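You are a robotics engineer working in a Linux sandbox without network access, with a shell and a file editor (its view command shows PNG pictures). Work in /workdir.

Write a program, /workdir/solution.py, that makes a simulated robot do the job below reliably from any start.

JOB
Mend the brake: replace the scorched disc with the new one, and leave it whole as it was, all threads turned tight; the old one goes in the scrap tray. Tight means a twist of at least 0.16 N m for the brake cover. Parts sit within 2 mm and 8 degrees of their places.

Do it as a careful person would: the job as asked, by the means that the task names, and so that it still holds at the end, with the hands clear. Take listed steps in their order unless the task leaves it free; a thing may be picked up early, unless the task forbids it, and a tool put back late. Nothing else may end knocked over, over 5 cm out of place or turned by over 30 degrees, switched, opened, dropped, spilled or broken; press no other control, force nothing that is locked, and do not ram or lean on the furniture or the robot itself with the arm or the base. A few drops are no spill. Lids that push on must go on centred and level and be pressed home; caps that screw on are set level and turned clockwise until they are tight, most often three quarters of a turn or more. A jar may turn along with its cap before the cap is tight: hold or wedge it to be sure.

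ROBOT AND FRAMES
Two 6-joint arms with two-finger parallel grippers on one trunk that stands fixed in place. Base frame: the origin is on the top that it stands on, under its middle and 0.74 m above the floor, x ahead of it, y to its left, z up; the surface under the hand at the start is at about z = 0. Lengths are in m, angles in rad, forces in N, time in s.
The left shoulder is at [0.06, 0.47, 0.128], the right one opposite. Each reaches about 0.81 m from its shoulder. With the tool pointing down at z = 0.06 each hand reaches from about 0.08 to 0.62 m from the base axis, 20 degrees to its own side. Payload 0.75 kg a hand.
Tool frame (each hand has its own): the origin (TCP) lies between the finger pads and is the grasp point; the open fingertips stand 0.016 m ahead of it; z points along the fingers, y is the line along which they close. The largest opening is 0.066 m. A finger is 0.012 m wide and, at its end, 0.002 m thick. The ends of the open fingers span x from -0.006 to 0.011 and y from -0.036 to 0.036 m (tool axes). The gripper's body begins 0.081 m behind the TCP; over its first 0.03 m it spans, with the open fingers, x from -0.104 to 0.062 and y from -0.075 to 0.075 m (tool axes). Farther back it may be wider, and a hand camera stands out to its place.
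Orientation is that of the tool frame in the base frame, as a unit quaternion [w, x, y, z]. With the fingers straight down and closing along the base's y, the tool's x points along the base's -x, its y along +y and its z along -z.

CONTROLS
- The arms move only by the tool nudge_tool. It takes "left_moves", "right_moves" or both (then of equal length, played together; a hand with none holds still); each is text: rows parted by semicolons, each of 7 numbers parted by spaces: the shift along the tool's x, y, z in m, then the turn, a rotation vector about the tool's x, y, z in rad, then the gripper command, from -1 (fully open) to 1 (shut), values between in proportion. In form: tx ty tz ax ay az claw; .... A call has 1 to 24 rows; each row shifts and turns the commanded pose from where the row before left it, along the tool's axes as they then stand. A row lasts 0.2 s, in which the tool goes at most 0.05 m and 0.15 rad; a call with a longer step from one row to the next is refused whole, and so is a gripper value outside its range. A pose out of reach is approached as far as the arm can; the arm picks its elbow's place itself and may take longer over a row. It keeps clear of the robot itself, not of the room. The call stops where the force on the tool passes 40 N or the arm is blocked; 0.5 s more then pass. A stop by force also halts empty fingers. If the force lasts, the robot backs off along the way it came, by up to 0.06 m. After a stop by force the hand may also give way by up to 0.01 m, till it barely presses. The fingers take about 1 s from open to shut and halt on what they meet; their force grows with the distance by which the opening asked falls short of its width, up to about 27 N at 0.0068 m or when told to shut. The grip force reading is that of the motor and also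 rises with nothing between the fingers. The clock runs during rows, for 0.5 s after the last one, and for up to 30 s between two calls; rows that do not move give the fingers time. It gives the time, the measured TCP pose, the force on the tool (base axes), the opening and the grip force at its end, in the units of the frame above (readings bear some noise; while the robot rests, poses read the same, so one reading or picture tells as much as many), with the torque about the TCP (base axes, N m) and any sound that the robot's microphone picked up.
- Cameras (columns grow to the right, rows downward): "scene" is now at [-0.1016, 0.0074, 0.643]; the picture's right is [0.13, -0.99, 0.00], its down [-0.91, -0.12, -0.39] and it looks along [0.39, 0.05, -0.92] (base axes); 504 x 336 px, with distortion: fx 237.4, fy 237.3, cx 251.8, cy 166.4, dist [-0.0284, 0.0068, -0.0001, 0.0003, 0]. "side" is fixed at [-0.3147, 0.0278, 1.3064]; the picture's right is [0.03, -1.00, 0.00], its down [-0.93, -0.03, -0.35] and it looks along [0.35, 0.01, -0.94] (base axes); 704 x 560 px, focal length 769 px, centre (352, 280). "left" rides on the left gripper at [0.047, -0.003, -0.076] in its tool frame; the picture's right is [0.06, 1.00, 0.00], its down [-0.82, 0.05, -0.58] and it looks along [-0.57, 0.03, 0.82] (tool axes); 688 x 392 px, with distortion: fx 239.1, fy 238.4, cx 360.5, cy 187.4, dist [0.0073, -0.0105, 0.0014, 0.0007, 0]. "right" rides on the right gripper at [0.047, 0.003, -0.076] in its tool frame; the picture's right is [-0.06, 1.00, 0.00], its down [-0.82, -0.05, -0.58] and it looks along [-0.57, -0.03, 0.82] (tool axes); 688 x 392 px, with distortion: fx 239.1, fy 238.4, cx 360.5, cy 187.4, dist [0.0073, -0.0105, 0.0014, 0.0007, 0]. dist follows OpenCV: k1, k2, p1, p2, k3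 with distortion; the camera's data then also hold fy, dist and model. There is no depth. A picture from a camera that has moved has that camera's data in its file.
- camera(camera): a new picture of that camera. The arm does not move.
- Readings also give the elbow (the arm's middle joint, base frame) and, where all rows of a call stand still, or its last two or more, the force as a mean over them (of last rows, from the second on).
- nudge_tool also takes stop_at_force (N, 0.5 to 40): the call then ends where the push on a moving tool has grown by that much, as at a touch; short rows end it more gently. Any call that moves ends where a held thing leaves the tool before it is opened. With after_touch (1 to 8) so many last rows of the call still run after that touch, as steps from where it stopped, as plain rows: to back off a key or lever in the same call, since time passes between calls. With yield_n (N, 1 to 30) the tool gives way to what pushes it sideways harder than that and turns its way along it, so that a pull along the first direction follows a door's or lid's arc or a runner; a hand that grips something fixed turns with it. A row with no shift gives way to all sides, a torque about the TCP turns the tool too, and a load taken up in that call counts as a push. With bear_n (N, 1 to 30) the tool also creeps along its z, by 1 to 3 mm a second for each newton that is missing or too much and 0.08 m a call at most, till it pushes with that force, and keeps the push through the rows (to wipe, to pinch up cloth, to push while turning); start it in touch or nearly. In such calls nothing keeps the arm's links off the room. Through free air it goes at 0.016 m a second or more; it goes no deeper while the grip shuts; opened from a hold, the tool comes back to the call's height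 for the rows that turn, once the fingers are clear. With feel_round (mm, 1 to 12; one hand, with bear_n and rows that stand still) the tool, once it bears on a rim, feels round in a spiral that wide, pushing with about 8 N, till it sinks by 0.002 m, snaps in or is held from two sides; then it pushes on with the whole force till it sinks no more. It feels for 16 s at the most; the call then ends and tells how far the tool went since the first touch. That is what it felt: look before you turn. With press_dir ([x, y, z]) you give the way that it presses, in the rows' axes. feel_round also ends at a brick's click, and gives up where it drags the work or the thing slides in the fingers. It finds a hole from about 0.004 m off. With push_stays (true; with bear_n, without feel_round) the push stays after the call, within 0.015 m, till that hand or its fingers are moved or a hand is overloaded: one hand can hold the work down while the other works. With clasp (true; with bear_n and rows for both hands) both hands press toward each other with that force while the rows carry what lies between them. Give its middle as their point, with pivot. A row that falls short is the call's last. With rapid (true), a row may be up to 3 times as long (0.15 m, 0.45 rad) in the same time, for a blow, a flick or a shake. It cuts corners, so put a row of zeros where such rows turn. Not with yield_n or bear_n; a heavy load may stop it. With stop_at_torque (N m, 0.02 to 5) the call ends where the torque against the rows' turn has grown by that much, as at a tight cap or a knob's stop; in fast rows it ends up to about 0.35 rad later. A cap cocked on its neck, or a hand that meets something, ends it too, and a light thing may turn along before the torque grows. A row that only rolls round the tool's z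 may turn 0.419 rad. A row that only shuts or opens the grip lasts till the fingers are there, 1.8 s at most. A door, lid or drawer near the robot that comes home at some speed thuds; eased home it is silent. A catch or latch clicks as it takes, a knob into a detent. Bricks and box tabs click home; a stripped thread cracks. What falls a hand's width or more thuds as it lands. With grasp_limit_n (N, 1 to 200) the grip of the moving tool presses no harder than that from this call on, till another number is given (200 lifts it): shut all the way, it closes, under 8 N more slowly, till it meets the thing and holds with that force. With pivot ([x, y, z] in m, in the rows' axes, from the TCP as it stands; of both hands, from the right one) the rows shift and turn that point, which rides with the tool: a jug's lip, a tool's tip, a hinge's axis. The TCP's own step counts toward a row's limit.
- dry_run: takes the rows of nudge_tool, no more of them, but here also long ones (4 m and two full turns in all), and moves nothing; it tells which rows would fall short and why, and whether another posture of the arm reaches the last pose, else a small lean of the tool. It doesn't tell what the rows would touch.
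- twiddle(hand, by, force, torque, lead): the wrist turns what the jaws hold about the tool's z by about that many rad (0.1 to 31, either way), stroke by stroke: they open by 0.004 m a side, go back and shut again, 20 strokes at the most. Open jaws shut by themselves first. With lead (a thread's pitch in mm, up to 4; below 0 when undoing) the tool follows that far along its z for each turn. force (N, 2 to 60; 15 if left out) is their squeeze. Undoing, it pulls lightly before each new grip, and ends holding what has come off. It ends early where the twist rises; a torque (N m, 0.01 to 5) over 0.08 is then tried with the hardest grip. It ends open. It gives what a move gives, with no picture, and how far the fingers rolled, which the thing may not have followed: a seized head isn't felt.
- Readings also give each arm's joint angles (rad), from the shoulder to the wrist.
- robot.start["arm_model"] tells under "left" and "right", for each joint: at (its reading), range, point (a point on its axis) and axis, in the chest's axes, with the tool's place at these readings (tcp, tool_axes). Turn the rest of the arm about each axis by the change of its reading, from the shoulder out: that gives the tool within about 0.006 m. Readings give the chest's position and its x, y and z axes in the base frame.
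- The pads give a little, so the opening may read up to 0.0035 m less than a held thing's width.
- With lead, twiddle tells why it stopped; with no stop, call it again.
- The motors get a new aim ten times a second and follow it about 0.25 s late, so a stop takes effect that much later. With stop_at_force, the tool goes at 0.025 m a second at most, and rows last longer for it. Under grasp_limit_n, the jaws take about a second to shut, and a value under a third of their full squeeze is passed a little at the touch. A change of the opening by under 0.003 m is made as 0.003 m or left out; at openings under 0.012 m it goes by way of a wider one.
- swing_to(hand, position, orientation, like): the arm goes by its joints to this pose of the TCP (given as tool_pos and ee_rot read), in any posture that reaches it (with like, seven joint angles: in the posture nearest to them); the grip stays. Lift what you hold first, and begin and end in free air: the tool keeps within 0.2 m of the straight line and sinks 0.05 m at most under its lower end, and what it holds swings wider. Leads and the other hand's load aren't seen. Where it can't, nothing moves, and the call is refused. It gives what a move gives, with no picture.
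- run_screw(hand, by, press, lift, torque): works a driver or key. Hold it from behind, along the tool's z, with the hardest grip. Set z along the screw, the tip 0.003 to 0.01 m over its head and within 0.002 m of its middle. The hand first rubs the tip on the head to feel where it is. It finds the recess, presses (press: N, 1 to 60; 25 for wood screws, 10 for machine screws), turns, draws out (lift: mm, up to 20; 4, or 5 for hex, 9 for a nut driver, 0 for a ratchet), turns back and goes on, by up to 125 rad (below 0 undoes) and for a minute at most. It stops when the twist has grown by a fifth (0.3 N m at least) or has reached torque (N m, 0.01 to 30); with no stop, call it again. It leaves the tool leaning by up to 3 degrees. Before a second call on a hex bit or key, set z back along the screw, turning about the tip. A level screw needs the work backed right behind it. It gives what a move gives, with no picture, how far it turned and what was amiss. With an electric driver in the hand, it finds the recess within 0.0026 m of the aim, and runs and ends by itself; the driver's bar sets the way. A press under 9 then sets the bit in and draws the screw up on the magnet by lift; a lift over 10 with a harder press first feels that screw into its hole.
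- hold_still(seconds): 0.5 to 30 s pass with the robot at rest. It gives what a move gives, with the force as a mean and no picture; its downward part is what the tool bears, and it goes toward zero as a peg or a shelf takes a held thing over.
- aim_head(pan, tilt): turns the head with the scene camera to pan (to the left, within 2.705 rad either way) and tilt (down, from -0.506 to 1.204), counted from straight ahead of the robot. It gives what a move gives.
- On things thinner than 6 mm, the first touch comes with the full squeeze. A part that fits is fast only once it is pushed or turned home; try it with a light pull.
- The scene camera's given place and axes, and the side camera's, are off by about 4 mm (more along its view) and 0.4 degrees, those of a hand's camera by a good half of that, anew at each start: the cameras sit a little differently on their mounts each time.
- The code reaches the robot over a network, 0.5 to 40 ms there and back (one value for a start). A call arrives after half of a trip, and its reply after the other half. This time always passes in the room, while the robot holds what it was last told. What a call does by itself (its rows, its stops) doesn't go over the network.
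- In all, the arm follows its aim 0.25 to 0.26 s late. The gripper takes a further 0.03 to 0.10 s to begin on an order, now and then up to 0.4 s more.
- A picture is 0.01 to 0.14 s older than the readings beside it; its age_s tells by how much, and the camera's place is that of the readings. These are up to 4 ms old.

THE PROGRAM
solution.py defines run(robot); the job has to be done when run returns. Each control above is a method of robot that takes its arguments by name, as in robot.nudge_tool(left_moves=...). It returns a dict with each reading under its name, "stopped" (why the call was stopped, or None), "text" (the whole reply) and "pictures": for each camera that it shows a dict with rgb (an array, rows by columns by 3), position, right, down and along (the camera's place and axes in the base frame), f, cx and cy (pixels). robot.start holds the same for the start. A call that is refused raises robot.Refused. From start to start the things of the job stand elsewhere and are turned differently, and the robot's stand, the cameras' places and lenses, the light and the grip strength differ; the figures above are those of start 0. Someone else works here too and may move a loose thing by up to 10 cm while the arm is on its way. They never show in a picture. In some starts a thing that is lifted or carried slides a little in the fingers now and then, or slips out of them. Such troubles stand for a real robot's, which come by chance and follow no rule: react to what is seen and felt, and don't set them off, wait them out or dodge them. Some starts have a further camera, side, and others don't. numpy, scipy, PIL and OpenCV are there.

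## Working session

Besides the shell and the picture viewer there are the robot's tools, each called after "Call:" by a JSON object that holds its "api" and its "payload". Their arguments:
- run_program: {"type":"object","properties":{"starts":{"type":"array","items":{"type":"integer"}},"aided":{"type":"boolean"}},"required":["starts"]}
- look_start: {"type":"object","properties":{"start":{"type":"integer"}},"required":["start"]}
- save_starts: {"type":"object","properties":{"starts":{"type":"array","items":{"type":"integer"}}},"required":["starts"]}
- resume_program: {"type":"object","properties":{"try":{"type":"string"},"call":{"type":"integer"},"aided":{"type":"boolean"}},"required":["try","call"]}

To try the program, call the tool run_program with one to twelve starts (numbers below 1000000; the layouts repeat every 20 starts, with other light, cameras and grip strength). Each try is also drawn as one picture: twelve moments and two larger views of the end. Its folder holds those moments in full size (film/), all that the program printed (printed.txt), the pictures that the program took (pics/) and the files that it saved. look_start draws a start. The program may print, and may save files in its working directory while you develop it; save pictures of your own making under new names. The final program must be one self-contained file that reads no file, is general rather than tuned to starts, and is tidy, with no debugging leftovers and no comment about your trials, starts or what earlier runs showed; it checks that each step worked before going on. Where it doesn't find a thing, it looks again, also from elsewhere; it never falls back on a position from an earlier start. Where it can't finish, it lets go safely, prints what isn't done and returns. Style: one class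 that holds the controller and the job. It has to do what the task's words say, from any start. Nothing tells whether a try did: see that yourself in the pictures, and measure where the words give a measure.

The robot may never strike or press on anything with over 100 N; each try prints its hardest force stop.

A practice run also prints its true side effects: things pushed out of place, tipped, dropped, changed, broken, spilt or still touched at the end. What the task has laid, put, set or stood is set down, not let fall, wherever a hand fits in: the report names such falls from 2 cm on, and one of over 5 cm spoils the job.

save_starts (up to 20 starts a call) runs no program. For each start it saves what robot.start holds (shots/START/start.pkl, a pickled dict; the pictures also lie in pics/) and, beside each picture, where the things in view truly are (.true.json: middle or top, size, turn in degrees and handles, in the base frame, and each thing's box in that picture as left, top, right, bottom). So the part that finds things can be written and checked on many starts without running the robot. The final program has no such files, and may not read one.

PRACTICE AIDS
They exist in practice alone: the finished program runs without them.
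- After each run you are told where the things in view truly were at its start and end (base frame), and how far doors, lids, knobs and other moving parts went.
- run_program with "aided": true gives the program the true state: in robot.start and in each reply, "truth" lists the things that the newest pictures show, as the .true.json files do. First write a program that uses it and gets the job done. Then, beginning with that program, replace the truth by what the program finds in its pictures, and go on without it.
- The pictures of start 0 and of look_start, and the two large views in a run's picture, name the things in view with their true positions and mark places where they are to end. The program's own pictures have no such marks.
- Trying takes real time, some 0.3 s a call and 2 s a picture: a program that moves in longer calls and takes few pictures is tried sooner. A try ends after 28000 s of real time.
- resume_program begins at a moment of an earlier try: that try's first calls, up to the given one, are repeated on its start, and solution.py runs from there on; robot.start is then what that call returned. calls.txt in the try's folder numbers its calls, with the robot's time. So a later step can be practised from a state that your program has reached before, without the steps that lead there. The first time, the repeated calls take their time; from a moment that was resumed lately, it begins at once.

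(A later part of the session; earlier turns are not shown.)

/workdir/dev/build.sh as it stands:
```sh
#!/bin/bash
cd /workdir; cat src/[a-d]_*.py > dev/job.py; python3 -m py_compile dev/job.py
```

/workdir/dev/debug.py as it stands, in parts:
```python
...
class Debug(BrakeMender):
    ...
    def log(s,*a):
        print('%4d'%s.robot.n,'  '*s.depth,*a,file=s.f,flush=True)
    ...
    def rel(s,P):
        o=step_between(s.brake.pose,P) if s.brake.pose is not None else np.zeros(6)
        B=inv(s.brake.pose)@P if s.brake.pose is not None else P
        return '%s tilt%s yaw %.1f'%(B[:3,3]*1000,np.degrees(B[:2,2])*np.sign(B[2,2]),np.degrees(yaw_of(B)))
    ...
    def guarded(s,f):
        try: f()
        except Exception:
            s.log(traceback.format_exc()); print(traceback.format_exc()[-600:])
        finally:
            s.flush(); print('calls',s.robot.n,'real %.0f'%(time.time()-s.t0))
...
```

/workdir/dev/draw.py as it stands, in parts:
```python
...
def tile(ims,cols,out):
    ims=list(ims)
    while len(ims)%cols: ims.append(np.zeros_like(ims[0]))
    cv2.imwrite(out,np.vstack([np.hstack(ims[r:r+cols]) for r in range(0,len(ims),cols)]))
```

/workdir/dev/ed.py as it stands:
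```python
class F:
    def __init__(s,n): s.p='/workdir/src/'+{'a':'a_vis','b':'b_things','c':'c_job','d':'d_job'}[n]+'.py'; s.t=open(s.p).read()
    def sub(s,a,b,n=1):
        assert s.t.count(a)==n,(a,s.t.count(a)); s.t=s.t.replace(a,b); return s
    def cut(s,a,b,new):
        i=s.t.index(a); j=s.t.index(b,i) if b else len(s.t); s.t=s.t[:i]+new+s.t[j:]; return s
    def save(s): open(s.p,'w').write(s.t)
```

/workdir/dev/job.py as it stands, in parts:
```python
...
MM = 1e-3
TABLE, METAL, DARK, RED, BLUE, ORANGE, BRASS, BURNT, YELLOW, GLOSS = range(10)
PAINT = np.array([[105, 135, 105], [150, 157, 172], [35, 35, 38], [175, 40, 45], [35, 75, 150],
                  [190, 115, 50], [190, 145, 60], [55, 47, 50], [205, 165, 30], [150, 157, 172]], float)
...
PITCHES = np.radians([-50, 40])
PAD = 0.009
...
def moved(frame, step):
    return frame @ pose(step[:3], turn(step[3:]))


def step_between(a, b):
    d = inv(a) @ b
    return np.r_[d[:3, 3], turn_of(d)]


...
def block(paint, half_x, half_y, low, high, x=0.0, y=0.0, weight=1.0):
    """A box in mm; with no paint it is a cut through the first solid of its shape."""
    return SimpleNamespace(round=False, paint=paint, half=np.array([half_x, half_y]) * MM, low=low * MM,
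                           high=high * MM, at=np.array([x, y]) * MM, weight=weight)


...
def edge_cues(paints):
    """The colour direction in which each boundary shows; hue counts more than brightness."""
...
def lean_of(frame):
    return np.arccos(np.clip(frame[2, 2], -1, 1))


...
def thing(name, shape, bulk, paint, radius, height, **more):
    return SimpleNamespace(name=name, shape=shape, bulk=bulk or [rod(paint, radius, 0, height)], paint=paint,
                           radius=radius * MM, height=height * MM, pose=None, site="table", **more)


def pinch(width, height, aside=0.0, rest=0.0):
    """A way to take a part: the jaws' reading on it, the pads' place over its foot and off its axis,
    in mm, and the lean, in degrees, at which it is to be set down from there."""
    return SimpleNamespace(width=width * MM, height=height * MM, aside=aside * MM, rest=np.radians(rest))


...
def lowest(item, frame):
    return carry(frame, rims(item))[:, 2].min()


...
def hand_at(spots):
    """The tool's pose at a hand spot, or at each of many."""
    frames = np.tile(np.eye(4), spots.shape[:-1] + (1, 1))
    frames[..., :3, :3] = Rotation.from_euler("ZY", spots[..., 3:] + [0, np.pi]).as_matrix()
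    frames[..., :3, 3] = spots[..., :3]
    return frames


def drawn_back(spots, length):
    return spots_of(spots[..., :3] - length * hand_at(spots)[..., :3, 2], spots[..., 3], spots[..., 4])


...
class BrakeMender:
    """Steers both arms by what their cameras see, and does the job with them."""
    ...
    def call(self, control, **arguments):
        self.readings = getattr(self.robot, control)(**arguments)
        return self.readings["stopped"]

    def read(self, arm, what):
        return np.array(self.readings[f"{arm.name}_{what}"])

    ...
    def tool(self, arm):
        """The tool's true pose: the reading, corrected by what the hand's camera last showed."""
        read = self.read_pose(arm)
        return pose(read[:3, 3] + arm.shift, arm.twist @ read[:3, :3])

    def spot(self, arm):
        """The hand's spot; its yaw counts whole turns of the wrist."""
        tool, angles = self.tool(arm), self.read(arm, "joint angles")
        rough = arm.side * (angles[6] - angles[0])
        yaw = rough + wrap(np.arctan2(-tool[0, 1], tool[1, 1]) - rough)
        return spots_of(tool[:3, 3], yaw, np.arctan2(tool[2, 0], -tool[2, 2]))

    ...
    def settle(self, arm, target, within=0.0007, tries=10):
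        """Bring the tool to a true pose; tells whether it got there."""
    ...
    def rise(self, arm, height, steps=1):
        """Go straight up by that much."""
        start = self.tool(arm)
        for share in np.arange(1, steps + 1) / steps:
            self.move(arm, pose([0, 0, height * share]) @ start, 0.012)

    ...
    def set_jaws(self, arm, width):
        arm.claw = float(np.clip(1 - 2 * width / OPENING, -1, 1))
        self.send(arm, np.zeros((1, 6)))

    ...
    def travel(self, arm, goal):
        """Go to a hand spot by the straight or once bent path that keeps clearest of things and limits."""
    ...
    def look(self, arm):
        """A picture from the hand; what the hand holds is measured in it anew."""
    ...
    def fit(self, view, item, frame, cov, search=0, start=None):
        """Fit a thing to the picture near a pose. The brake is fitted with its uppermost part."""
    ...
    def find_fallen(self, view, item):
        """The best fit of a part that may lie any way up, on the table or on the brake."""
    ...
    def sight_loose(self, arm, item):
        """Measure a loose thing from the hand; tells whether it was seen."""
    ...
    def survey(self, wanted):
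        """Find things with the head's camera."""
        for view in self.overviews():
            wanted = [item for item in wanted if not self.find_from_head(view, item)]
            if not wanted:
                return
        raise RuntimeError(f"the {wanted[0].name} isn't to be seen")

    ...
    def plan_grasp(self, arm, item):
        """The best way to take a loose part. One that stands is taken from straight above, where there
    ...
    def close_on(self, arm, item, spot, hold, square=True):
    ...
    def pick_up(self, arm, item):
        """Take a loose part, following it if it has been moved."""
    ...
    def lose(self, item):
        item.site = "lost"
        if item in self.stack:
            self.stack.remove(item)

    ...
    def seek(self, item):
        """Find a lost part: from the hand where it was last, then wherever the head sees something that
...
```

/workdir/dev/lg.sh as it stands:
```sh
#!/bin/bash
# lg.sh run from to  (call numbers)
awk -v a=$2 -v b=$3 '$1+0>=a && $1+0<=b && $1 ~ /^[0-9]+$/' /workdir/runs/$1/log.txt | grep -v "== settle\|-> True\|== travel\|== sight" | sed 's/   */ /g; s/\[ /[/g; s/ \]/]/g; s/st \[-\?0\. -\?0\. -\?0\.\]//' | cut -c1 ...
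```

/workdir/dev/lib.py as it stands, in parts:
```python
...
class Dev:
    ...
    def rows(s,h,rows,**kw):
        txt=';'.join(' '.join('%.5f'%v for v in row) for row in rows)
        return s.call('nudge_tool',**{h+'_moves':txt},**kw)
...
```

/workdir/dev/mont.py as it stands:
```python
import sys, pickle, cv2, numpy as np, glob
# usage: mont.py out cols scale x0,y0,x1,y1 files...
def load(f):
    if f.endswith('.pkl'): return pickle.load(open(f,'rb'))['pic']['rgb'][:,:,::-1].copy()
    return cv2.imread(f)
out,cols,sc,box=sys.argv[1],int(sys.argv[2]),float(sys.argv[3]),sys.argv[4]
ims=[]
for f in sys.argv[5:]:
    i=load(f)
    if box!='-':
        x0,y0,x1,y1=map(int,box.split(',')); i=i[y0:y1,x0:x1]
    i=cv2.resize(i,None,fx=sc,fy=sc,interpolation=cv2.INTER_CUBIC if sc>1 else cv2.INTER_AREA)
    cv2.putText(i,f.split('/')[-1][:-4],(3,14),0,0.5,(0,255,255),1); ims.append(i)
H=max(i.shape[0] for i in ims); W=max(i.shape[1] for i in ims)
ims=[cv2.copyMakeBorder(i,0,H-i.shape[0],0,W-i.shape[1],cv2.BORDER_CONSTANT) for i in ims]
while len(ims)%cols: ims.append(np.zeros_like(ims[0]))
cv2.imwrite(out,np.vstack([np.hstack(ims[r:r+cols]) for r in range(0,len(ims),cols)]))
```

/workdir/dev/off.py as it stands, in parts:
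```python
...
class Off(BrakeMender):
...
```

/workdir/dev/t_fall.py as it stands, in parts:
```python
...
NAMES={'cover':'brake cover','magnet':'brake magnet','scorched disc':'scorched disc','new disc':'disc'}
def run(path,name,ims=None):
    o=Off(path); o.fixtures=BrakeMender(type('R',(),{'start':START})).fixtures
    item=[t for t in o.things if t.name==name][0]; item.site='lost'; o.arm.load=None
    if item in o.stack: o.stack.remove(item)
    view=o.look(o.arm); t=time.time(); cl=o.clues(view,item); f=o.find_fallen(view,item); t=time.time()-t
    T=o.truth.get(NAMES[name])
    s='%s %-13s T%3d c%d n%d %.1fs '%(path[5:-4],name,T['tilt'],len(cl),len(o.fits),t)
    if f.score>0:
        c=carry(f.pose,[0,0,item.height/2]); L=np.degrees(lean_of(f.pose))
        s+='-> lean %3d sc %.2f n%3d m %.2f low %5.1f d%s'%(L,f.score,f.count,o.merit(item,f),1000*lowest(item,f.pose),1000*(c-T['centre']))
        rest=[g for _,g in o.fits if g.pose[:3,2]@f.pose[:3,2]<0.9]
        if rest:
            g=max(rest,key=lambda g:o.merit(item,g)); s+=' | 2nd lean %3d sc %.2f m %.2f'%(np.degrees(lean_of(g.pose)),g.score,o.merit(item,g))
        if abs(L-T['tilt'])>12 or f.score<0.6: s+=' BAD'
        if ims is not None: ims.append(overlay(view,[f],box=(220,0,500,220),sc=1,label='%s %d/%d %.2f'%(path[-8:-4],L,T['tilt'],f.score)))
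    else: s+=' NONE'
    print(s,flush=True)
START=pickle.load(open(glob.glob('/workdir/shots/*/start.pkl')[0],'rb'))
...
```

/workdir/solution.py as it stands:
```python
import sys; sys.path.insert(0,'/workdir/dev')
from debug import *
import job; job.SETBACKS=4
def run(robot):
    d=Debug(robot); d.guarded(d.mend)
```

View /workdir/v/m.png

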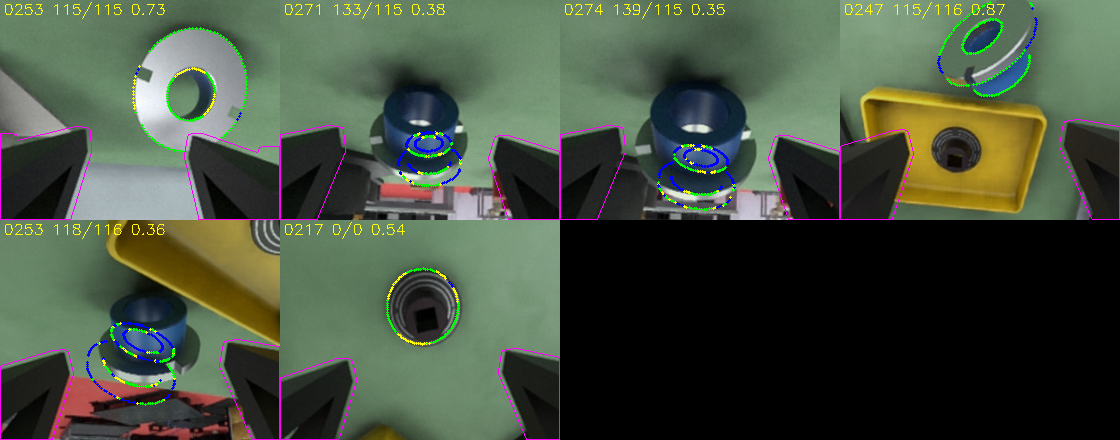

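```bash
cd /workdir; sed -i "s/def run(path,name,ims=None):/def run(path,name,ims=None,keep=False):/; s/; item.site='lost'; o.arm.load=None/; item.site=item.site if keep else 'lost'; o.arm.load=None/" dev/t_fall.py; python3 - <<'E'
import sys; sys.path.insert(0,'dev')
from t_fall import *
ims=[]
for p in ['025_start46/o/0258','025_start46/o/0271','025_start46/o/0274','025_start46/o/0288','026_start55/o/0253','026_start55/o/0262']:
    run('runs/'+p+'.pkl','magnet',ims,True)
tile(ims,5,'v/m.png')
E
dev/lg.sh 025_start46 253 258 130 | grep ">\|plan"
```

```text
025_start46/o/0258 magnet        T115 c0 n1 0.0s  NONE
025_start46/o/0271 magnet        T115 c2 n41 3.1s -> lean 116 sc 0.75 n225 m 1.55 low   5.4 d[-8.2 -1.   6.1] | 2nd lean 135 sc 0.33 m 1.02
025_start46/o/0274 magnet        T115 c2 n41 2.5s -> lean 116 sc 0.72 n219 m 1.53 low   5.0 d[-7.  -0.7  5.6] | 2nd lean  94 sc 0.30 m 0.88
025_start46/o/0288 magnet        T115 c1 n21 1.6s -> lean 116 sc 0.70 n214 m 1.51 low   4.8 d[-6.9 -0.6  5.5] | 2nd lean 138 sc 0.33 m 0.90
026_start55/o/0253 magnet        T116 c4 n82 6.2s -> lean 114 sc 0.73 n229 m 1.55 low  -2.8 d[-4.4  1.5 -3. ] | 2nd lean 125 sc 0.37 m 1.01
026_start55/o/0262 magnet        T116 c4 n82 6.4s -> lean 114 sc 0.71 n221 m 1.52 low  -2.5 d[-3.7  1.6 -2.8] | 2nd lean 119 sc 0.33 m 0.94
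 253 plan left magnet askew [298.4 303. 38.] [-185.2 -50.] cost 7.72 w44 room 22 False
 253 plan right magnet askew [286.9 304. 36.6] [-5.2 -50.] cost 928.15 w44 room -171 False
 253 plan left magnet askew [298.4 303. 38.] [-185.2 -50.] cost 7.72 w44 room 22 False
 254 > l 1 [85.8 256.5 88.8] tilt[-44.5 0.7] yaw 1.6 F [0.9 -0.6 -3.1] Mz -0.03 w 65.8 st [-1.2 0.8 -0.4] 
 255 > l 8 [249.6 274.7 144.3] tilt[-44.3 0.5] yaw -0.2 F [-3.4 2.3 -0.8] Mz 0.06 w 65.8 st [-1.9 -0.7 -1.1] 
 256 > l 14 [244.1 273.5 132.7] tilt[-39.4 19.9] yaw -27.1 F [2.8 -1. -1.4] Mz 0.01 w 65.8 st [-2.3 -1.3 -1.8] 
 257 > l 23 [244.1 273.6 132.7] tilt[-39.3 19.9] yaw -26.5 F [2.1 -1.3 -1.] Mz 0.01 w 65.8 st [253.3 -40.3 176.6] 
 258 -> False
```

View /workdir/v/m.png

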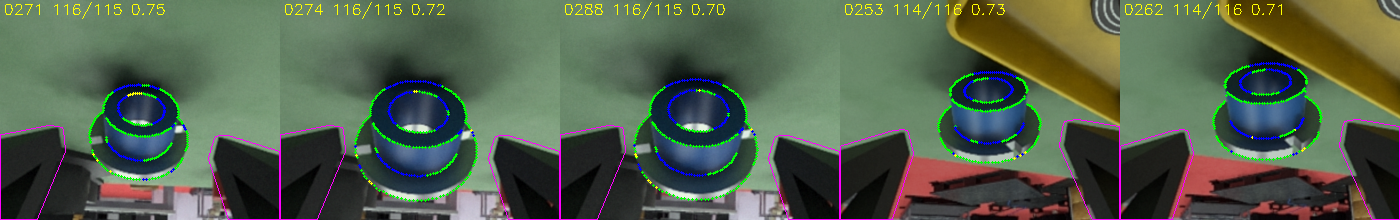

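```bash
cd /workdir; cat > /tmp/t1.py <<'E'
import sys,re; sys.path.insert(0,'/workdir/dev')
from t_fall import *
import job
base=job.edge_cues
P=[]
for d in sorted(glob.glob('/workdir/runs/024_*')):
    for l in open(d+'/log.txt'):
        m=re.match(r'\s*(\d+)\s+SHOT scorched disc',l)
        if m: P.append('%s/o/%04d.pkl'%(d,int(m.group(1))))
for a,b in ((0,0.4),(0.6,0.2),(0.8,0.1),(1.0,0.2)):
    def ec(paints):
        cue,plain=base(paints)
        m=(np.sort(paints,1)==[TABLE,BURNT]).all(1)
        step=PAINT[paints[m,1]]-PAINT[paints[m,0]]; hue=step-step.mean(1,keepdims=True)
        cue[m]=a*hue/np.linalg.norm(hue,axis=1,keepdims=True)+b*step/np.linalg.norm(step,axis=1,keepdims=True)
        return cue,plain
    job.edge_cues=ec; out=[]
    for p in P:
        o=Off(p); o.fixtures=BrakeMender(type('R',(),{'start':START})).fixtures
        item=o.old_disc; item.site='lost'; o.arm.load=None
        if item in o.stack: o.stack.remove(item)
        f=o.find_fallen(o.look(o.arm),item); T=o.truth['scorched disc']
        out.append('%d/%d %.2f %+.0f'%(np.degrees(lean_of(f.pose)),T['tilt'],f.score,1000*lowest(item,f.pose)))
    print(a,b,' | '.join(out))
E
python3 /tmp/t1.py
```

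```text
0 0.4 0/0 1.00 +0 | 1/0 0.66 -10 | 0/0 1.00 -2 | 179/180 1.00 +1 | 179/180 1.00 +1 | 179/180 1.00 +1 | 179/180 1.00 -2 | 179/180 1.00 -1 | 179/180 1.00 -1 | 0/0 1.00 -0 | 0/0 0.54 -9 | 0/0 1.00 -1
0.6 0.2 0/0 1.00 -0 | 0/0 0.64 -8 | 0/0 1.00 -2 | 179/180 1.00 +1 | 179/180 1.00 +1 | 179/180 1.00 +1 | 179/180 1.00 -2 | 179/180 1.00 -1 | 179/180 0.99 -1 | 0/0 1.00 -1 | 0/0 1.00 -1 | 0/0 1.00 -1
0.8 0.1 0/0 1.00 -1 | 0/0 0.97 -0 | 0/0 1.00 -2 | 179/180 1.00 +1 | 179/180 1.00 +1 | 179/180 1.00 +1 | 179/180 0.99 -2 | 179/180 0.98 -2 | 179/180 0.96 -1 | 0/0 1.00 -1 | 0/0 1.00 -1 | 0/0 1.00 -1
1.0 0.2 0/0 1.00 -0 | 178/0 1.00 -16 | 0/0 1.00 -2 | 179/180 1.00 +1 | 179/180 1.00 +1 | 179/180 1.00 +1 | 179/180 1.00 -2 | 179/180 1.00 -1 | 179/180 1.00 -1 | 0/0 1.00 -1 | 0/0 1.00 -1 | 0/0 1.00 -1
```

```bash
cd /workdir; python3 - <<'E'
import sys; sys.path.insert(0,'dev')
from ed import F
F('a').cut("def edge_cues(paints):","def edge_strength",'''def edge_cues(paints):
    """The colour direction in which each boundary shows: its change of hue, or of brightness if one
    side is dark."""
    step = PAINT[paints[:, 1]] - PAINT[paints[:, 0]]
    cues = np.stack([step - step.mean(1, keepdims=True), step], 1)
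    shares = np.tile([1.0, 0.0], (len(paints), 1))
    shares[np.isin(paints, (DARK, BURNT)).any(1)] = 0.0, 0.4
    shares[np.isin(paints, (TABLE, BURNT)).all(1)] = 0.8, 0.1
    cue = (cues * (shares / (np.linalg.norm(cues, axis=2) + 1e-9))[..., None]).sum(1)
    plain = paints[:, 0] == paints[:, 1]
    cue[plain] = 0.15
    return cue, plain


''').save()
F('b').cut("def pinch(","def housing_shape",'''def pinch(width, height, aside=0.0):
    """A way to take a part: the jaws' reading on it, and the pads' place over its foot and off its
    axis, in mm."""
    return SimpleNamespace(width=width * MM, height=height * MM, aside=aside * MM)


def part(name, shape, tipped, paint, radius, height, top, under, side, seat, slack, entry, period=0.0, key=None):
    """A part shows as `shape` while it stands and as `tipped` otherwise. It is taken by its `top`, or
    from `under` where it lies upside down; on its side it leans by `side` degrees. On the brake its foot
    lies at `seat` or up to `slack` higher; it passes over all at the first height of `entry` and is
    closely guided from the second on. Its slots repeat every `period`, and `key` is the ring on which
    they show: radius, height, angle and half angle."""
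    return thing(name, shape, None, paint, radius, height, tipped=tipped, top=top, under=under,
                 side=np.radians(side), hold=top.height + PAD, seat=seat * MM, slack=slack * MM,
                 entry=np.array(entry) * MM, period=period, key=key)


''').sub("pinch(3, 7, 35, 90)","pinch(3, 7, 35), 90").sub("pinch(20, 3, 22, 116)","pinch(20, 3, 22), 116").sub("pinch(44.5, 2, 0, 121)","pinch(44.5, 2), 121",2
).sub('''[block(YELLOW, 70, 50, 0, 28)], YELLOW''','''walls, YELLOW'''
).sub('''    sheet = [block''','''    walls = [wall for i in (-1, 1) for wall in (block(YELLOW, 70, 3, 0, 28, y=47 * i), block(YELLOW, 3, 50, 0, 28, x=67 * i))]
    sheet = [block''').save()
F('c').sub('''if item.pose is not None and item.site != "lost" and item not in skip]''','''if item.pose is not None and item.site not in ("lost", "tray") and item not in skip]'''
).sub('''        """Bring the tool to a true pose; tells whether it got there."""
        for _ in range(tries):''','''        """Bring the tool to a true pose, or as near as its friction lets it come."""
        for _ in range(10):''').sub("within=0.0007, tries=10):","within):"
).sub('''np.abs(miss[3:]).max() < 0.012:
                return True''','''np.abs(miss[3:]).max() < 0.012:
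                return''').sub('''hand met something")
        return False''','''hand met something")
        miss = step_between(target, self.tool(arm))
        if np.linalg.norm(miss[:3]) > 0.006 or np.linalg.norm(miss[3:]) > 0.1:
            raise RuntimeError(f"the {arm.name} hand doesn't get to its place")'''
).sub("if fit.score < 0.5 or fit.count < 45:","if fit.score < 0.55 or fit.count < 45:").save()
F('d').sub('''        short = (np.abs(slant + np.clip(-slant, *PITCHES)) - hold.rest).clip(0)
''','''        short = (np.abs(slant + np.clip(-slant, *PITCHES)) - item.side * (hold is item.under)).clip(0)
''').sub('''        best = cost.argmin()
        return SimpleNamespace(spot''','''        for missed in arm.misses:
            cost += 3 * np.exp(-(((spots - missed) / [0.03, 0.03, 0.03, 0.6, 0.25]) ** 2).sum(1))
        best = cost.argmin()
        return SimpleNamespace(spot'''
).cut("    def pick_up(","    def grasp_on_brake",'''    def pick_up(self, arm, item):
        """Take a loose part, following it if it has been moved. A grasp that fails is noted, so that
        another is tried next."""
        plan, back = self.plan_grasp(arm, item), 0.06
        self.set_jaws(arm, plan.pinch.width + 0.024)
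        try:
            for _ in range(8):
                if back > 0.05:
                    self.travel(arm, drawn_back(plan.spot, back))
                else:
                    self.settle(arm, hand_at(drawn_back(plan.spot, back)), 0.002)
                if not self.sight_loose(arm, item):
                    self.lose(item)
                    raise RuntimeError(f"the {item.name} isn't where it was")
                aimed, plan = plan.spot, self.plan_grasp(arm, item)
                off, turned = np.linalg.norm(plan.spot[:3] - aimed[:3]), np.abs(plan.spot - aimed)[3:].max()
                if off < 0.006 and back < 0.05 and turned < 0.3:
                    break
                back = 0.028 if off < 0.025 and turned < 0.3 else 0.06
            else:
                raise RuntimeError(f"the hand didn't come over the {item.name}")
            if abs(self.read(arm, "width") - plan.pinch.width - 0.02) > 0.008:
                self.set_jaws(arm, plan.pinch.width + 0.024)
            self.close_on(arm, item, plan.spot, plan.pinch, plan.square)
        except RuntimeError:
            arm.misses.append(plan.spot)
            raise
        item.site, arm.misses = "hand", []
        self.rise(arm, 0.025 if plan.square else 0.05)
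        self.look(arm)

''').sub('''        """A hand spot at which the held part is best turned up, where the table is bare and there is
        room to take it up again."""''','''        """A hand spot at which the held part stands up, or else lies on its side, where the table is
        bare and there is room to take it up again."""'''
).sub('''        pitch = 0.0 if arm.square else np.clip(np.sign(slant) * arm.pinch.rest - slant, *PITCHES)
''','''        stands = abs(slant + np.clip(-slant, *PITCHES)) < np.arctan(2 * item.radius / item.height) - 0.35
        pitch = 0.0 if arm.square else np.clip(np.sign(slant) * item.side * (not stands) - slant, *PITCHES)
''').sub("4 * (0.065 - gap).clip(0)","4 * ((0.065 if stands else 0.11) - gap).clip(0)"
).sub('''            self.seek(lost[0])
''','''            self.seek(lost[0])
            if lost[0].site == "askew":
                self.survey([self.tray])
''').save()
E
dev/build.sh
cat >> dev/tip.py <<'E'

class Dropper(Debug):
    """practice only: opens the fingers now and then in the middle of a carry"""
    P=0.35; MOST=3; HIGH=0.05; drops=0
    def send(s,arm,rows,**o):
        if not hasattr(s,'rng'): s.rng=np.random.default_rng(int(1e6*abs(s.robot.start['left_tool_pos'][0]+s.robot.start['right_tool_pos'][1])))
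        f=sys._getframe(1); names=[]
        while f: names.append(f.f_code.co_name); f=f.f_back
        if arm.load is not None and 'travel' in names and arm.square and len(rows)>2 and s.drops<s.MOST and not getattr(s,'busy',0):
            k=int(s.rng.integers(0,len(rows)-1)); fr=s.tool(arm)
            for r in rows[:k+1]: fr=moved(fr,r)
            fr=fr@arm.grip
            if fr[2,3]>s.HIGH and s.rng.random()<s.P:
                s.drops+=1; item=arm.load
                text=";".join(" ".join(f"{v:.6f}" for v in (*r,-1 if i>=k else arm.claw)) for i,r in enumerate(list(rows[:k+3])))
                s.call("nudge_tool",**{f"{arm.name}_moves":text}); arm.claw=-1.0
                arm.play,arm.strain=np.zeros(6),np.zeros(6)
                item.pose=s.tool(arm)@arm.grip; arm.load=None; s.lose(item)
                s.log('!! DROP',item.name,s.rel(fr)); s.save('drop')
                raise RuntimeError(f"practice drop of the {item.name}")
        return super().send(arm,rows,**o)
E
cat > dev/sol_drop.py <<'E'
import sys; sys.path.insert(0,'/workdir/dev')
from tip import *
import job; job.SETBACKS=10
def run(robot):
    d=Dropper(robot); d.guarded(d.mend)
E
cp dev/sol_drop.py solution.py; python3 dev/t_fall.py 'runs/024_start4[38]' 2>&1 | grep -c BAD; rm -rf runs/00* runs/01[0-7]_*
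```

```text
0
```

Call:
{"api": "run_program", "payload": {"starts": [60,61,62,63,64,65,66,67,68,69], "aided": true}}

```text
start 60: the program ran to its end; ended at 703 s after 514 calls; force stops 0; side effects: none; picture: runs/027_start60/film.png
truly, at the start (base frame, m): disc middle [0.059, 0.17, 0.011], turned 77.0 degrees; brake cover middle [0.205, 0.07, 0.086], turned -90.0 degrees; brake tray top [0.136, -0.147, 0.004], turned -105.0 degrees; brake leaflet middle [0.486, 0.053, 0.133], turned -101.0 degrees; scrap tray middle [0.136, -0.147, 0.014], turned -105.0 degrees
truly, at the end (base frame, m): disc middle [0.205, 0.07, 0.072], turned 180.0 degrees; brake cover middle [0.205, 0.07, 0.086], turned 55.0 degrees; scorched disc middle [0.152, -0.15, 0.02], turned 136.0 degrees; brake tray top [0.136, -0.147, 0.004], turned -105.0 degrees; scrap tray middle [0.136, -0.147, 0.014], turned -105.0 degrees; brake leaflet middle [0.486, 0.053, 0.133], turned -101.0 degrees
Setback: practice drop of the magnet
Setback: practice drop of the scorched disc
Setback: the fingers missed the scorched disc
Setback: the fingers missed the scorched disc
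Setback: the fingers missed the scorched disc
Setback: practice drop of the new disc
The brake is mended.
calls 514 real 701

start 61: the program ran to its end; ended at 618 s after 471 calls; force stops 0; side effects: none; picture: runs/027_start61/film.png
truly, at the start (base frame, m): disc middle [0.292, 0.144, 0.011], turned 61.0 degrees; brake cover middle [0.255, 0.02, 0.086], turned -90.0 degrees; brake tray top [0.158, -0.181, 0.004], turned -115.0 degrees; brake leaflet middle [0.518, 0.121, 0.133], turned -84.0 degrees; scrap tray middle [0.158, -0.181, 0.014], turned -115.0 degrees
truly, at the end (base frame, m): disc middle [0.255, 0.02, 0.072], turned 0.0 degrees; brake cover middle [0.255, 0.02, 0.086], turned 120.0 degrees; scorched disc middle [0.158, -0.18, 0.015], turned -118.0 degrees; brake tray top [0.159, -0.18, 0.004], turned -115.0 degrees; scrap tray middle [0.159, -0.18, 0.014], turned -115.0 degrees; brake leaflet middle [0.518, 0.121, 0.133], turned -84.0 degrees
Setback: practice drop of the cover
Setback: practice drop of the magnet
The brake is mended.
calls 471 real 449

start 62: the program ran to its end; ended at 1076 s after 691 calls; force stops 0; side effects: none; picture: runs/027_start62/film.png
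truly, at the start (base frame, m): disc middle [0.146, 0.113, 0.011], turned -116.0 degrees; brake cover middle [0.255, 0.02, 0.086], turned -90.0 degrees; brake tray top [0.17, -0.147, 0.004], turned -91.0 degrees; brake leaflet middle [0.43, 0.125, 0.133], turned -83.0 degrees; scrap tray middle [0.17, -0.147, 0.014], turned -91.0 degrees
truly, at the end (base frame, m): disc middle [0.255, 0.02, 0.072], turned -180.0 degrees; brake cover middle [0.255, 0.02, 0.086], turned -154.0 degrees; scorched disc middle [0.164, -0.172, 0.015], turned -147.0 degrees; brake tray top [0.168, -0.17, 0.004], turned -101.0 degrees; scrap tray middle [0.168, -0.17, 0.014], turned -101.0 degrees; brake leaflet middle [0.43, 0.125, 0.133], turned -83.0 degrees
Setback: practice drop of the cover
Setback: practice drop of the magnet
Setback: practice drop of the scorched disc
Setback: the scorched disc left the fingers
Setback: the scorched disc isn't where it was
Setback: the scorched disc isn't where it was
Setback: the scorched disc isn't where it was
Setback: the cover left the fingers
The brake is mended.
calls 691 real 1127

start 63: the program ran to its end; ended at 813 s after 649 calls; force stops 0; side effects: none; picture: runs/027_start63/film.png
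truly, at the start (base frame, m): disc middle [0.262, 0.269, 0.011], turned -150.0 degrees; brake cover middle [0.205, 0.07, 0.086], turned -90.0 degrees; brake tray top [0.162, -0.138, 0.004], turned -76.0 degrees; brake leaflet middle [0.468, 0.037, 0.133], turned -96.0 degrees; scrap tray middle [0.162, -0.138, 0.014], turned -76.0 degrees
truly, at the end (base frame, m): disc middle [0.205, 0.07, 0.072], turned -180.0 degrees; brake cover middle [0.205, 0.07, 0.086], turned -109.0 degrees; scorched disc middle [0.16, -0.137, 0.015], turned -81.0 degrees; brake tray top [0.162, -0.137, 0.004], turned -76.0 degrees; scrap tray middle [0.162, -0.137, 0.014], turned -76.0 degrees; brake leaflet middle [0.468, 0.037, 0.133], turned -96.0 degrees
Setback: practice drop of the cover
Setback: practice drop of the cover
Setback: the cover isn't where it was
Setback: the cover left the fingers
Setback: the cover isn't where it was
Setback: practice drop of the cover
The brake is mended.
calls 649 real 602

start 64: the program ran to its end; ended at 623 s after 482 calls; force stops 0; side effects: none; picture: runs/027_start64/film.png
truly, at the start (base frame, m): disc middle [0.199, 0.181, 0.011], turned 51.0 degrees; brake cover middle [0.205, -0.03, 0.086], turned -90.0 degrees; brake tray top [0.097, -0.163, 0.004], turned -112.0 degrees; brake leaflet middle [0.422, -0.032, 0.133], turned -91.0 degrees; scrap tray middle [0.097, -0.163, 0.014], turned -112.0 degrees
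truly, at the end (base frame, m): disc middle [0.205, -0.03, 0.072], turned -180.0 degrees; brake magnet middle [0.205, -0.03, 0.079], turned -90.0 degrees; brake cover middle [0.205, -0.03, 0.086], turned -8.0 degrees; scorched disc middle [0.071, -0.161, 0.015], turned 80.0 degrees; brake tray top [0.092, -0.171, 0.004], turned -113.0 degrees; scrap tray middle [0.092, -0.171, 0.014], turned -113.0 degrees; brake leaflet middle [0.422, -0.032, 0.133], turned -91.0 degrees
Setback: practice drop of the cover
Setback: practice drop of the scorched disc
Setback: practice drop of the new disc
Setback: the cover isn't where it was
The brake is mended.
calls 482 real 461

start 65: the program ran to its end; ended at 496 s after 345 calls; force stops 0; side effects: none; picture: runs/027_start65/film.png
truly, at the start (base frame, m): disc middle [0.155, 0.197, 0.011], turned -177.0 degrees; brake cover middle [0.155, -0.03, 0.086], turned -90.0 degrees; brake tray top [0.201, -0.293, 0.004], turned -89.0 degrees; brake leaflet middle [0.428, 0.029, 0.133], turned -104.0 degrees; scrap tray middle [0.201, -0.293, 0.014], turned -89.0 degrees
truly, at the end (base frame, m): disc middle [0.155, 0.197, 0.011], turned -177.0 degrees; brake magnet middle [0.197, -0.143, 0.014], turned -90.0 degrees; brake cover middle [0.041, -0.179, 0.032], turned 147.0 degrees; scorched disc middle [0.21, -0.293, 0.02], turned -101.0 degrees; brake tray top [0.203, -0.292, 0.004], turned -89.0 degrees; scrap tray middle [0.203, -0.292, 0.014], turned -89.0 degrees; brake leaflet middle [0.43, 0.029, 0.133], turned -103.0 degrees
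Setback: practice drop of the cover
Setback: practice drop of the magnet
Setback: practice drop of the scorched disc
Setback: the fingers missed the scorched disc
Setback: the fingers missed the scorched disc
Setback: the scorched disc isn't where it was
Setback: the fingers missed the scorched disc
Setback: the fingers missed the scorched disc
Setback: the scorched disc isn't where it was
Setback: the scorched disc isn't where it was
Not done: the new disc isn't in the brake; the magnet isn't in the brake; the cover isn't in the brake; the scorched disc isn't in the scrap tray; the cover isn't tight
calls 345 real 488

start 66: the program ran to its end; ended at 624 s after 165 calls; force stops 0; side effects: none; picture: runs/027_start66/film.png
truly, at the start (base frame, m): disc middle [0.221, 0.19, 0.011], turned 70.0 degrees; brake cover middle [0.155, 0.02, 0.086], turned -90.0 degrees; brake tray top [0.175, -0.239, 0.004], turned -95.0 degrees; brake leaflet middle [0.398, -0.015, 0.133], turned -84.0 degrees; scrap tray middle [0.175, -0.239, 0.014], turned -95.0 degrees
truly, at the end (base frame, m): disc middle [0.221, 0.19, 0.011], turned 70.0 degrees; brake cover middle [0.155, 0.02, 0.091], turned 128.0 degrees; brake tray top [0.175, -0.239, 0.004], turned -95.0 degrees; scrap tray middle [0.175, -0.239, 0.014], turned -95.0 degrees; brake leaflet middle [0.398, -0.015, 0.133], turned -84.0 degrees
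Setback: practice drop of the cover
Setback: the brake isn't seen where it was
Setback: the brake isn't seen where it was
Setback: the brake isn't seen where it was
Setback: the brake isn't seen where it was
Setback: the brake isn't seen where it was
Setback: the brake isn't seen where it was
Setback: the brake isn't seen where it was
Setback: the brake isn't seen where it was
Setback: the brake isn't seen where it was
Not done: the new disc isn't in the brake; the cover isn't in the brake; the scorched disc isn't in the scrap tray; the cover isn't tight
calls 165 real 1062

start 67: the program ran to its end; ended at 497 s after 409 calls; force stops 0; side effects: none; picture: runs/027_start67/film.png
truly, at the start (base frame, m): disc middle [0.098, 0.172, 0.011], turned -104.0 degrees; brake cover middle [0.205, 0.07, 0.086], turned -90.0 degrees; brake tray top [0.126, -0.131, 0.004], turned -59.0 degrees; brake leaflet middle [0.461, 0.024, 0.133], turned -87.0 degrees; scrap tray middle [0.126, -0.131, 0.014], turned -59.0 degrees
truly, at the end (base frame, m): disc middle [0.205, 0.07, 0.072], turned -90.0 degrees; brake cover middle [0.205, 0.07, 0.086], turned 22.0 degrees; scorched disc middle [0.125, -0.131, 0.015], turned -60.0 degrees; brake tray top [0.126, -0.131, 0.004], turned -59.0 degrees; scrap tray middle [0.126, -0.131, 0.014], turned -59.0 degrees; brake leaflet middle [0.461, 0.024, 0.133], turned -87.0 degrees
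Setback: practice drop of the magnet
Setback: practice drop of the magnet
Setback: practice drop of the magnet
The brake is mended.
calls 409 real 366

start 68: the program ran to its end; ended at 1114 s after 682 calls; force stops 0; side effects: none; picture: runs/027_start68/film.png
truly, at the start (base frame, m): disc middle [0.176, 0.234, 0.011], turned -4.0 degrees; brake cover middle [0.155, 0.02, 0.086], turned -90.0 degrees; brake tray top [0.084, -0.242, 0.004], turned -57.0 degrees; brake leaflet middle [0.377, 0.027, 0.133], turned -75.0 degrees; scrap tray middle [0.084, -0.242, 0.014], turned -57.0 degrees
truly, at the end (base frame, m): disc middle [0.176, 0.234, 0.011], turned -4.0 degrees; brake magnet middle [0.155, 0.02, 0.079], turned -90.0 degrees; brake cover middle [0.074, 0.141, 0.032], turned 93.0 degrees; scorched disc middle [0.155, 0.02, 0.072], turned -90.0 degrees; brake tray top [0.084, -0.242, 0.004], turned -57.0 degrees; scrap tray middle [0.084, -0.242, 0.014], turned -57.0 degrees; brake leaflet middle [0.367, 0.03, 0.133], turned -77.0 degrees
Setback: practice drop of the cover
Setback: practice drop of the magnet
Setback: the scorched disc isn't seen on the brake
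Setback: the scorched disc isn't where it was
Setback: the scorched disc isn't where it was
Setback: the scorched disc isn't where it was
Setback: the scorched disc isn't where it was
Setback: the scorched disc isn't where it was
Setback: the scorched disc isn't where it was
Setback: the scorched disc isn't where it was
Not done: the new disc isn't in the brake; the magnet isn't in the brake; the cover isn't in the brake; the scorched disc isn't in the scrap tray; the cover isn't tight
calls 682 real 1141

start 69: the program ran to its end; ended at 1296 s after 784 calls; force stops 0; side effects: none; picture: runs/027_start69/film.png
truly, at the start (base frame, m): disc middle [0.058, 0.1, 0.011], turned 77.0 degrees; brake cover middle [0.255, 0.02, 0.086], turned -90.0 degrees; brake tray top [0.178, -0.182, 0.004], turned -108.0 degrees; brake leaflet middle [0.521, 0.043, 0.133], turned -91.0 degrees; scrap tray middle [0.178, -0.182, 0.014], turned -108.0 degrees
truly, at the end (base frame, m): disc middle [0.058, 0.1, 0.011], turned 77.0 degrees; brake magnet middle [0.255, 0.02, 0.079], turned -90.0 degrees; brake cover middle [0.257, 0.201, 0.032], turned 57.0 degrees; scorched disc middle [0.255, 0.02, 0.072], turned -90.0 degrees; brake tray top [0.178, -0.182, 0.004], turned -108.0 degrees; scrap tray middle [0.178, -0.182, 0.014], turned -108.0 degrees
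Setback: practice drop of the magnet
Setback: the scorched disc isn't seen on the brake
Setback: the scorched disc isn't where it was
Setback: the scorched disc isn't to be seen
Setback: the scorched disc isn't to be seen
Setback: the scorched disc isn't where it was
Setback: the scorched disc isn't to be seen
Setback: the scorched disc isn't to be seen
Setback: the scorched disc isn't to be seen
Setback: the scorched disc isn't where it was
Not done: the new disc isn't in the brake; the magnet isn't in the brake; the cover isn't in the brake; the scorched disc isn't in the scrap tray; the cover isn't tight
calls 784 real 1427
```

```bash
cd /workdir; cat > dev/ev.sh <<'E'
#!/bin/bash
# ev.sh run [from] [to] : events
awk -v a=${2:-0} -v b=${3:-9999} '$1+0>=a && $1+0<=b' /workdir/runs/$1/log.txt | grep "!!\|fallen\|plan \|parking\|== seek\|== scan\|== park\|== put_on\|== scrap\|== lift_off\|== close_on\|sight_scrap" | sed 's/   */ /g; s/\[ /[/g; s/ \]/]/g; s/ t=[0-9]*//' | cut -c1-${4:-130}
E
chmod +x dev/ev.sh; for r in 68 69; do n=$(grep "DROP magnet" runs/027_start$r/log.txt | awk '{print $1}'); dev/lg.sh 027_start$r $n $((n+22)) 130 | grep -v " > \|err\|==" | head -22; echo; done; n=$(grep "DROP" runs/027_start66/log.txt | awk '{print $1}');  dev/lg.sh 027_start66 $n $((n+10)) 130 | grep -v " > \|err\|==" | awk 'NR<4 || NR%8==0' | head -12
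```

```text
 134 !! DROP magnet [-13. 19.3 106.1] tilt[-0.2 0.2] yaw -0.2
 134 !! practice drop of the magnet
 140 fallen magnet of 10: 0.79 n122 lean 0 low 64.8 mid [147.2 13.9 78.6] T(155 20 79 y-90.0 t0)
 147 fit brake s54 0.89 n175 [0.9 10. 2.3] tilt[2. -1.4] yaw -0.7 
 149 fit brake s6 0.93 n187 [0.7 0.2 0.4] tilt[-0.2 -0.1] yaw -0.0 
 149 fit scorched disc s9 0.00 n0 [0. 0. 61.] tilt[-0. -0.] yaw 0.0 T(155 20 72 y-90.0 t0)
 149 -> False
 149 !! the scorched disc isn't seen on the brake
 156 fit brake s6 0.92 n243 [-0.2 -0.5 0.2] tilt[0. 0.1] yaw 0.1 

 111 !! DROP magnet [-27.5 38.3 108.9] tilt[-0.2 0.1] yaw 0.3
 111 !! practice drop of the magnet
 117 fallen magnet of 14: 0.88 n15 lean 179 low -1.0 mid [315.2 -13.6 12.9] T(255 27 90 y-90.0 t29)
 117 -> False
 117 -> False
 123 fallen magnet of 89: 0.48 n75 lean 30 low 62.1 mid [258.2 25.5 89.] T(255 27 90 y-90.0 t29)
 123 -> False
 123 -> False
 129 fallen magnet of 89: 0.85 n11 lean 63 low -1.4 mid [261.2 30.4 33.5] T(255 27 90 y-90.0 t29)
 129 -> False
 129 -> False

 101 !! DROP cover [-0.5 20.8 117.9] tilt[-0.1 -0.2] yaw -42.4
 101 !! practice drop of the cover
 104 fit brake s6 0.49 n212 [0.2 0.4 0.3] tilt[-0.1 -0.] yaw 0.2 
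 104 fit brake s58 0.49 n210 [0.2 0.4 0.4] tilt[-0.2 0.] yaw 0.2 
 104 fit brake s66 0.49 n210 [0.2 0.4 0.4] tilt[-0.2 -0.] yaw 0.2 
 104 fit brake s14 0.49 n209 [0.2 0.4 0.4] tilt[-0.2 -0.] yaw 0.2 
 104 fit brake s82 0.49 n210 [0.2 0.4 0.4] tilt[-0.2 -0.] yaw 0.2 
 106 fit brake s14 0.26 n94 [-8.5 0.3 0.3] tilt[1.1 0.1] yaw 0.5 
 106 fit brake s67 0.46 n154 [-0.6 0.3 0.1] tilt[-0. -0.] yaw 0.1 
 106 fit brake s75 0.26 n92 [-8.5 0.3 0.3] tilt[1.1 0.1] yaw 0.6 
 106 fit brake s14 0.27 n96 [-8.3 0.3 0.4] tilt[1.1 0.] yaw 0.6 
 108 fit brake s60 0.57 n187 [-1.9 -0.9 0.5] tilt[0.3 -0.2] yaw 0.5 
```

```bash
cd /workdir; dev/ev.sh 027_start69 129 200 | head -24; python3 dev/mont.py v/m.png 3 0.66 - runs/027_start68/o/0140.jpg runs/027_start69/o/0123.jpg runs/027_start69/o/0129.jpg runs/027_start66/o/0104.jpg runs/027_start66/o/0106.jpg runs/027_start68/o/0149.jpg
```

```text
 129 fallen magnet of 89: 0.85 n11 lean 63 low -1.4 mid [261.2 30.4 33.5] T(255 27 90 y-90.0 t29)
 132 == scan magnet
 135 fallen magnet of 89: 0.86 n19 lean 81 low -2.6 mid [268.2 31.2 31.4] T(255 27 90 y-90.0 t29)
 138 == scan magnet
 141 fallen magnet of 89: 0.76 n132 lean 30 low 61.2 mid [256.5 25.9 89.] T(255 27 90 y-90.0 t29)
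 145 == lift_off right scorched disc
 156 !! the scorched disc isn't seen on the brake
 159 == seek scorched disc
 159 == seek_on_brake right scorched disc
 164 == scan scorched disc
 168 == sight_scrap
 169 fallen scorched disc of 196: 0.78 n35 lean 112 low 6.3 mid [210.3 -189. 24.7] T(255 20 72 y-90.0 t0)
 173 == scan scorched disc
 176 == sight_scrap
 177 fallen scorched disc none T(255 20 72 y-90.0 t0)
 182 == scan scorched disc
 185 == sight_scrap
 186 fallen scorched disc none T(255 20 72 y-90.0 t0)
 189 == scan scorched disc
 192 == sight_scrap
 193 fallen scorched disc of 88: 0.74 n25 lean 96 low 2.8 mid [296.9 25.6 24.9] T(255 20 72 y-90.0 t0)
 193 == scan scorched disc
 196 == sight_scrap
 197 fallen scorched disc of 264: 0.67 n34 lean 141 low 67.8 mid [265. 46.7 83.3] T(255 20 72 y-90.0 t0)
```

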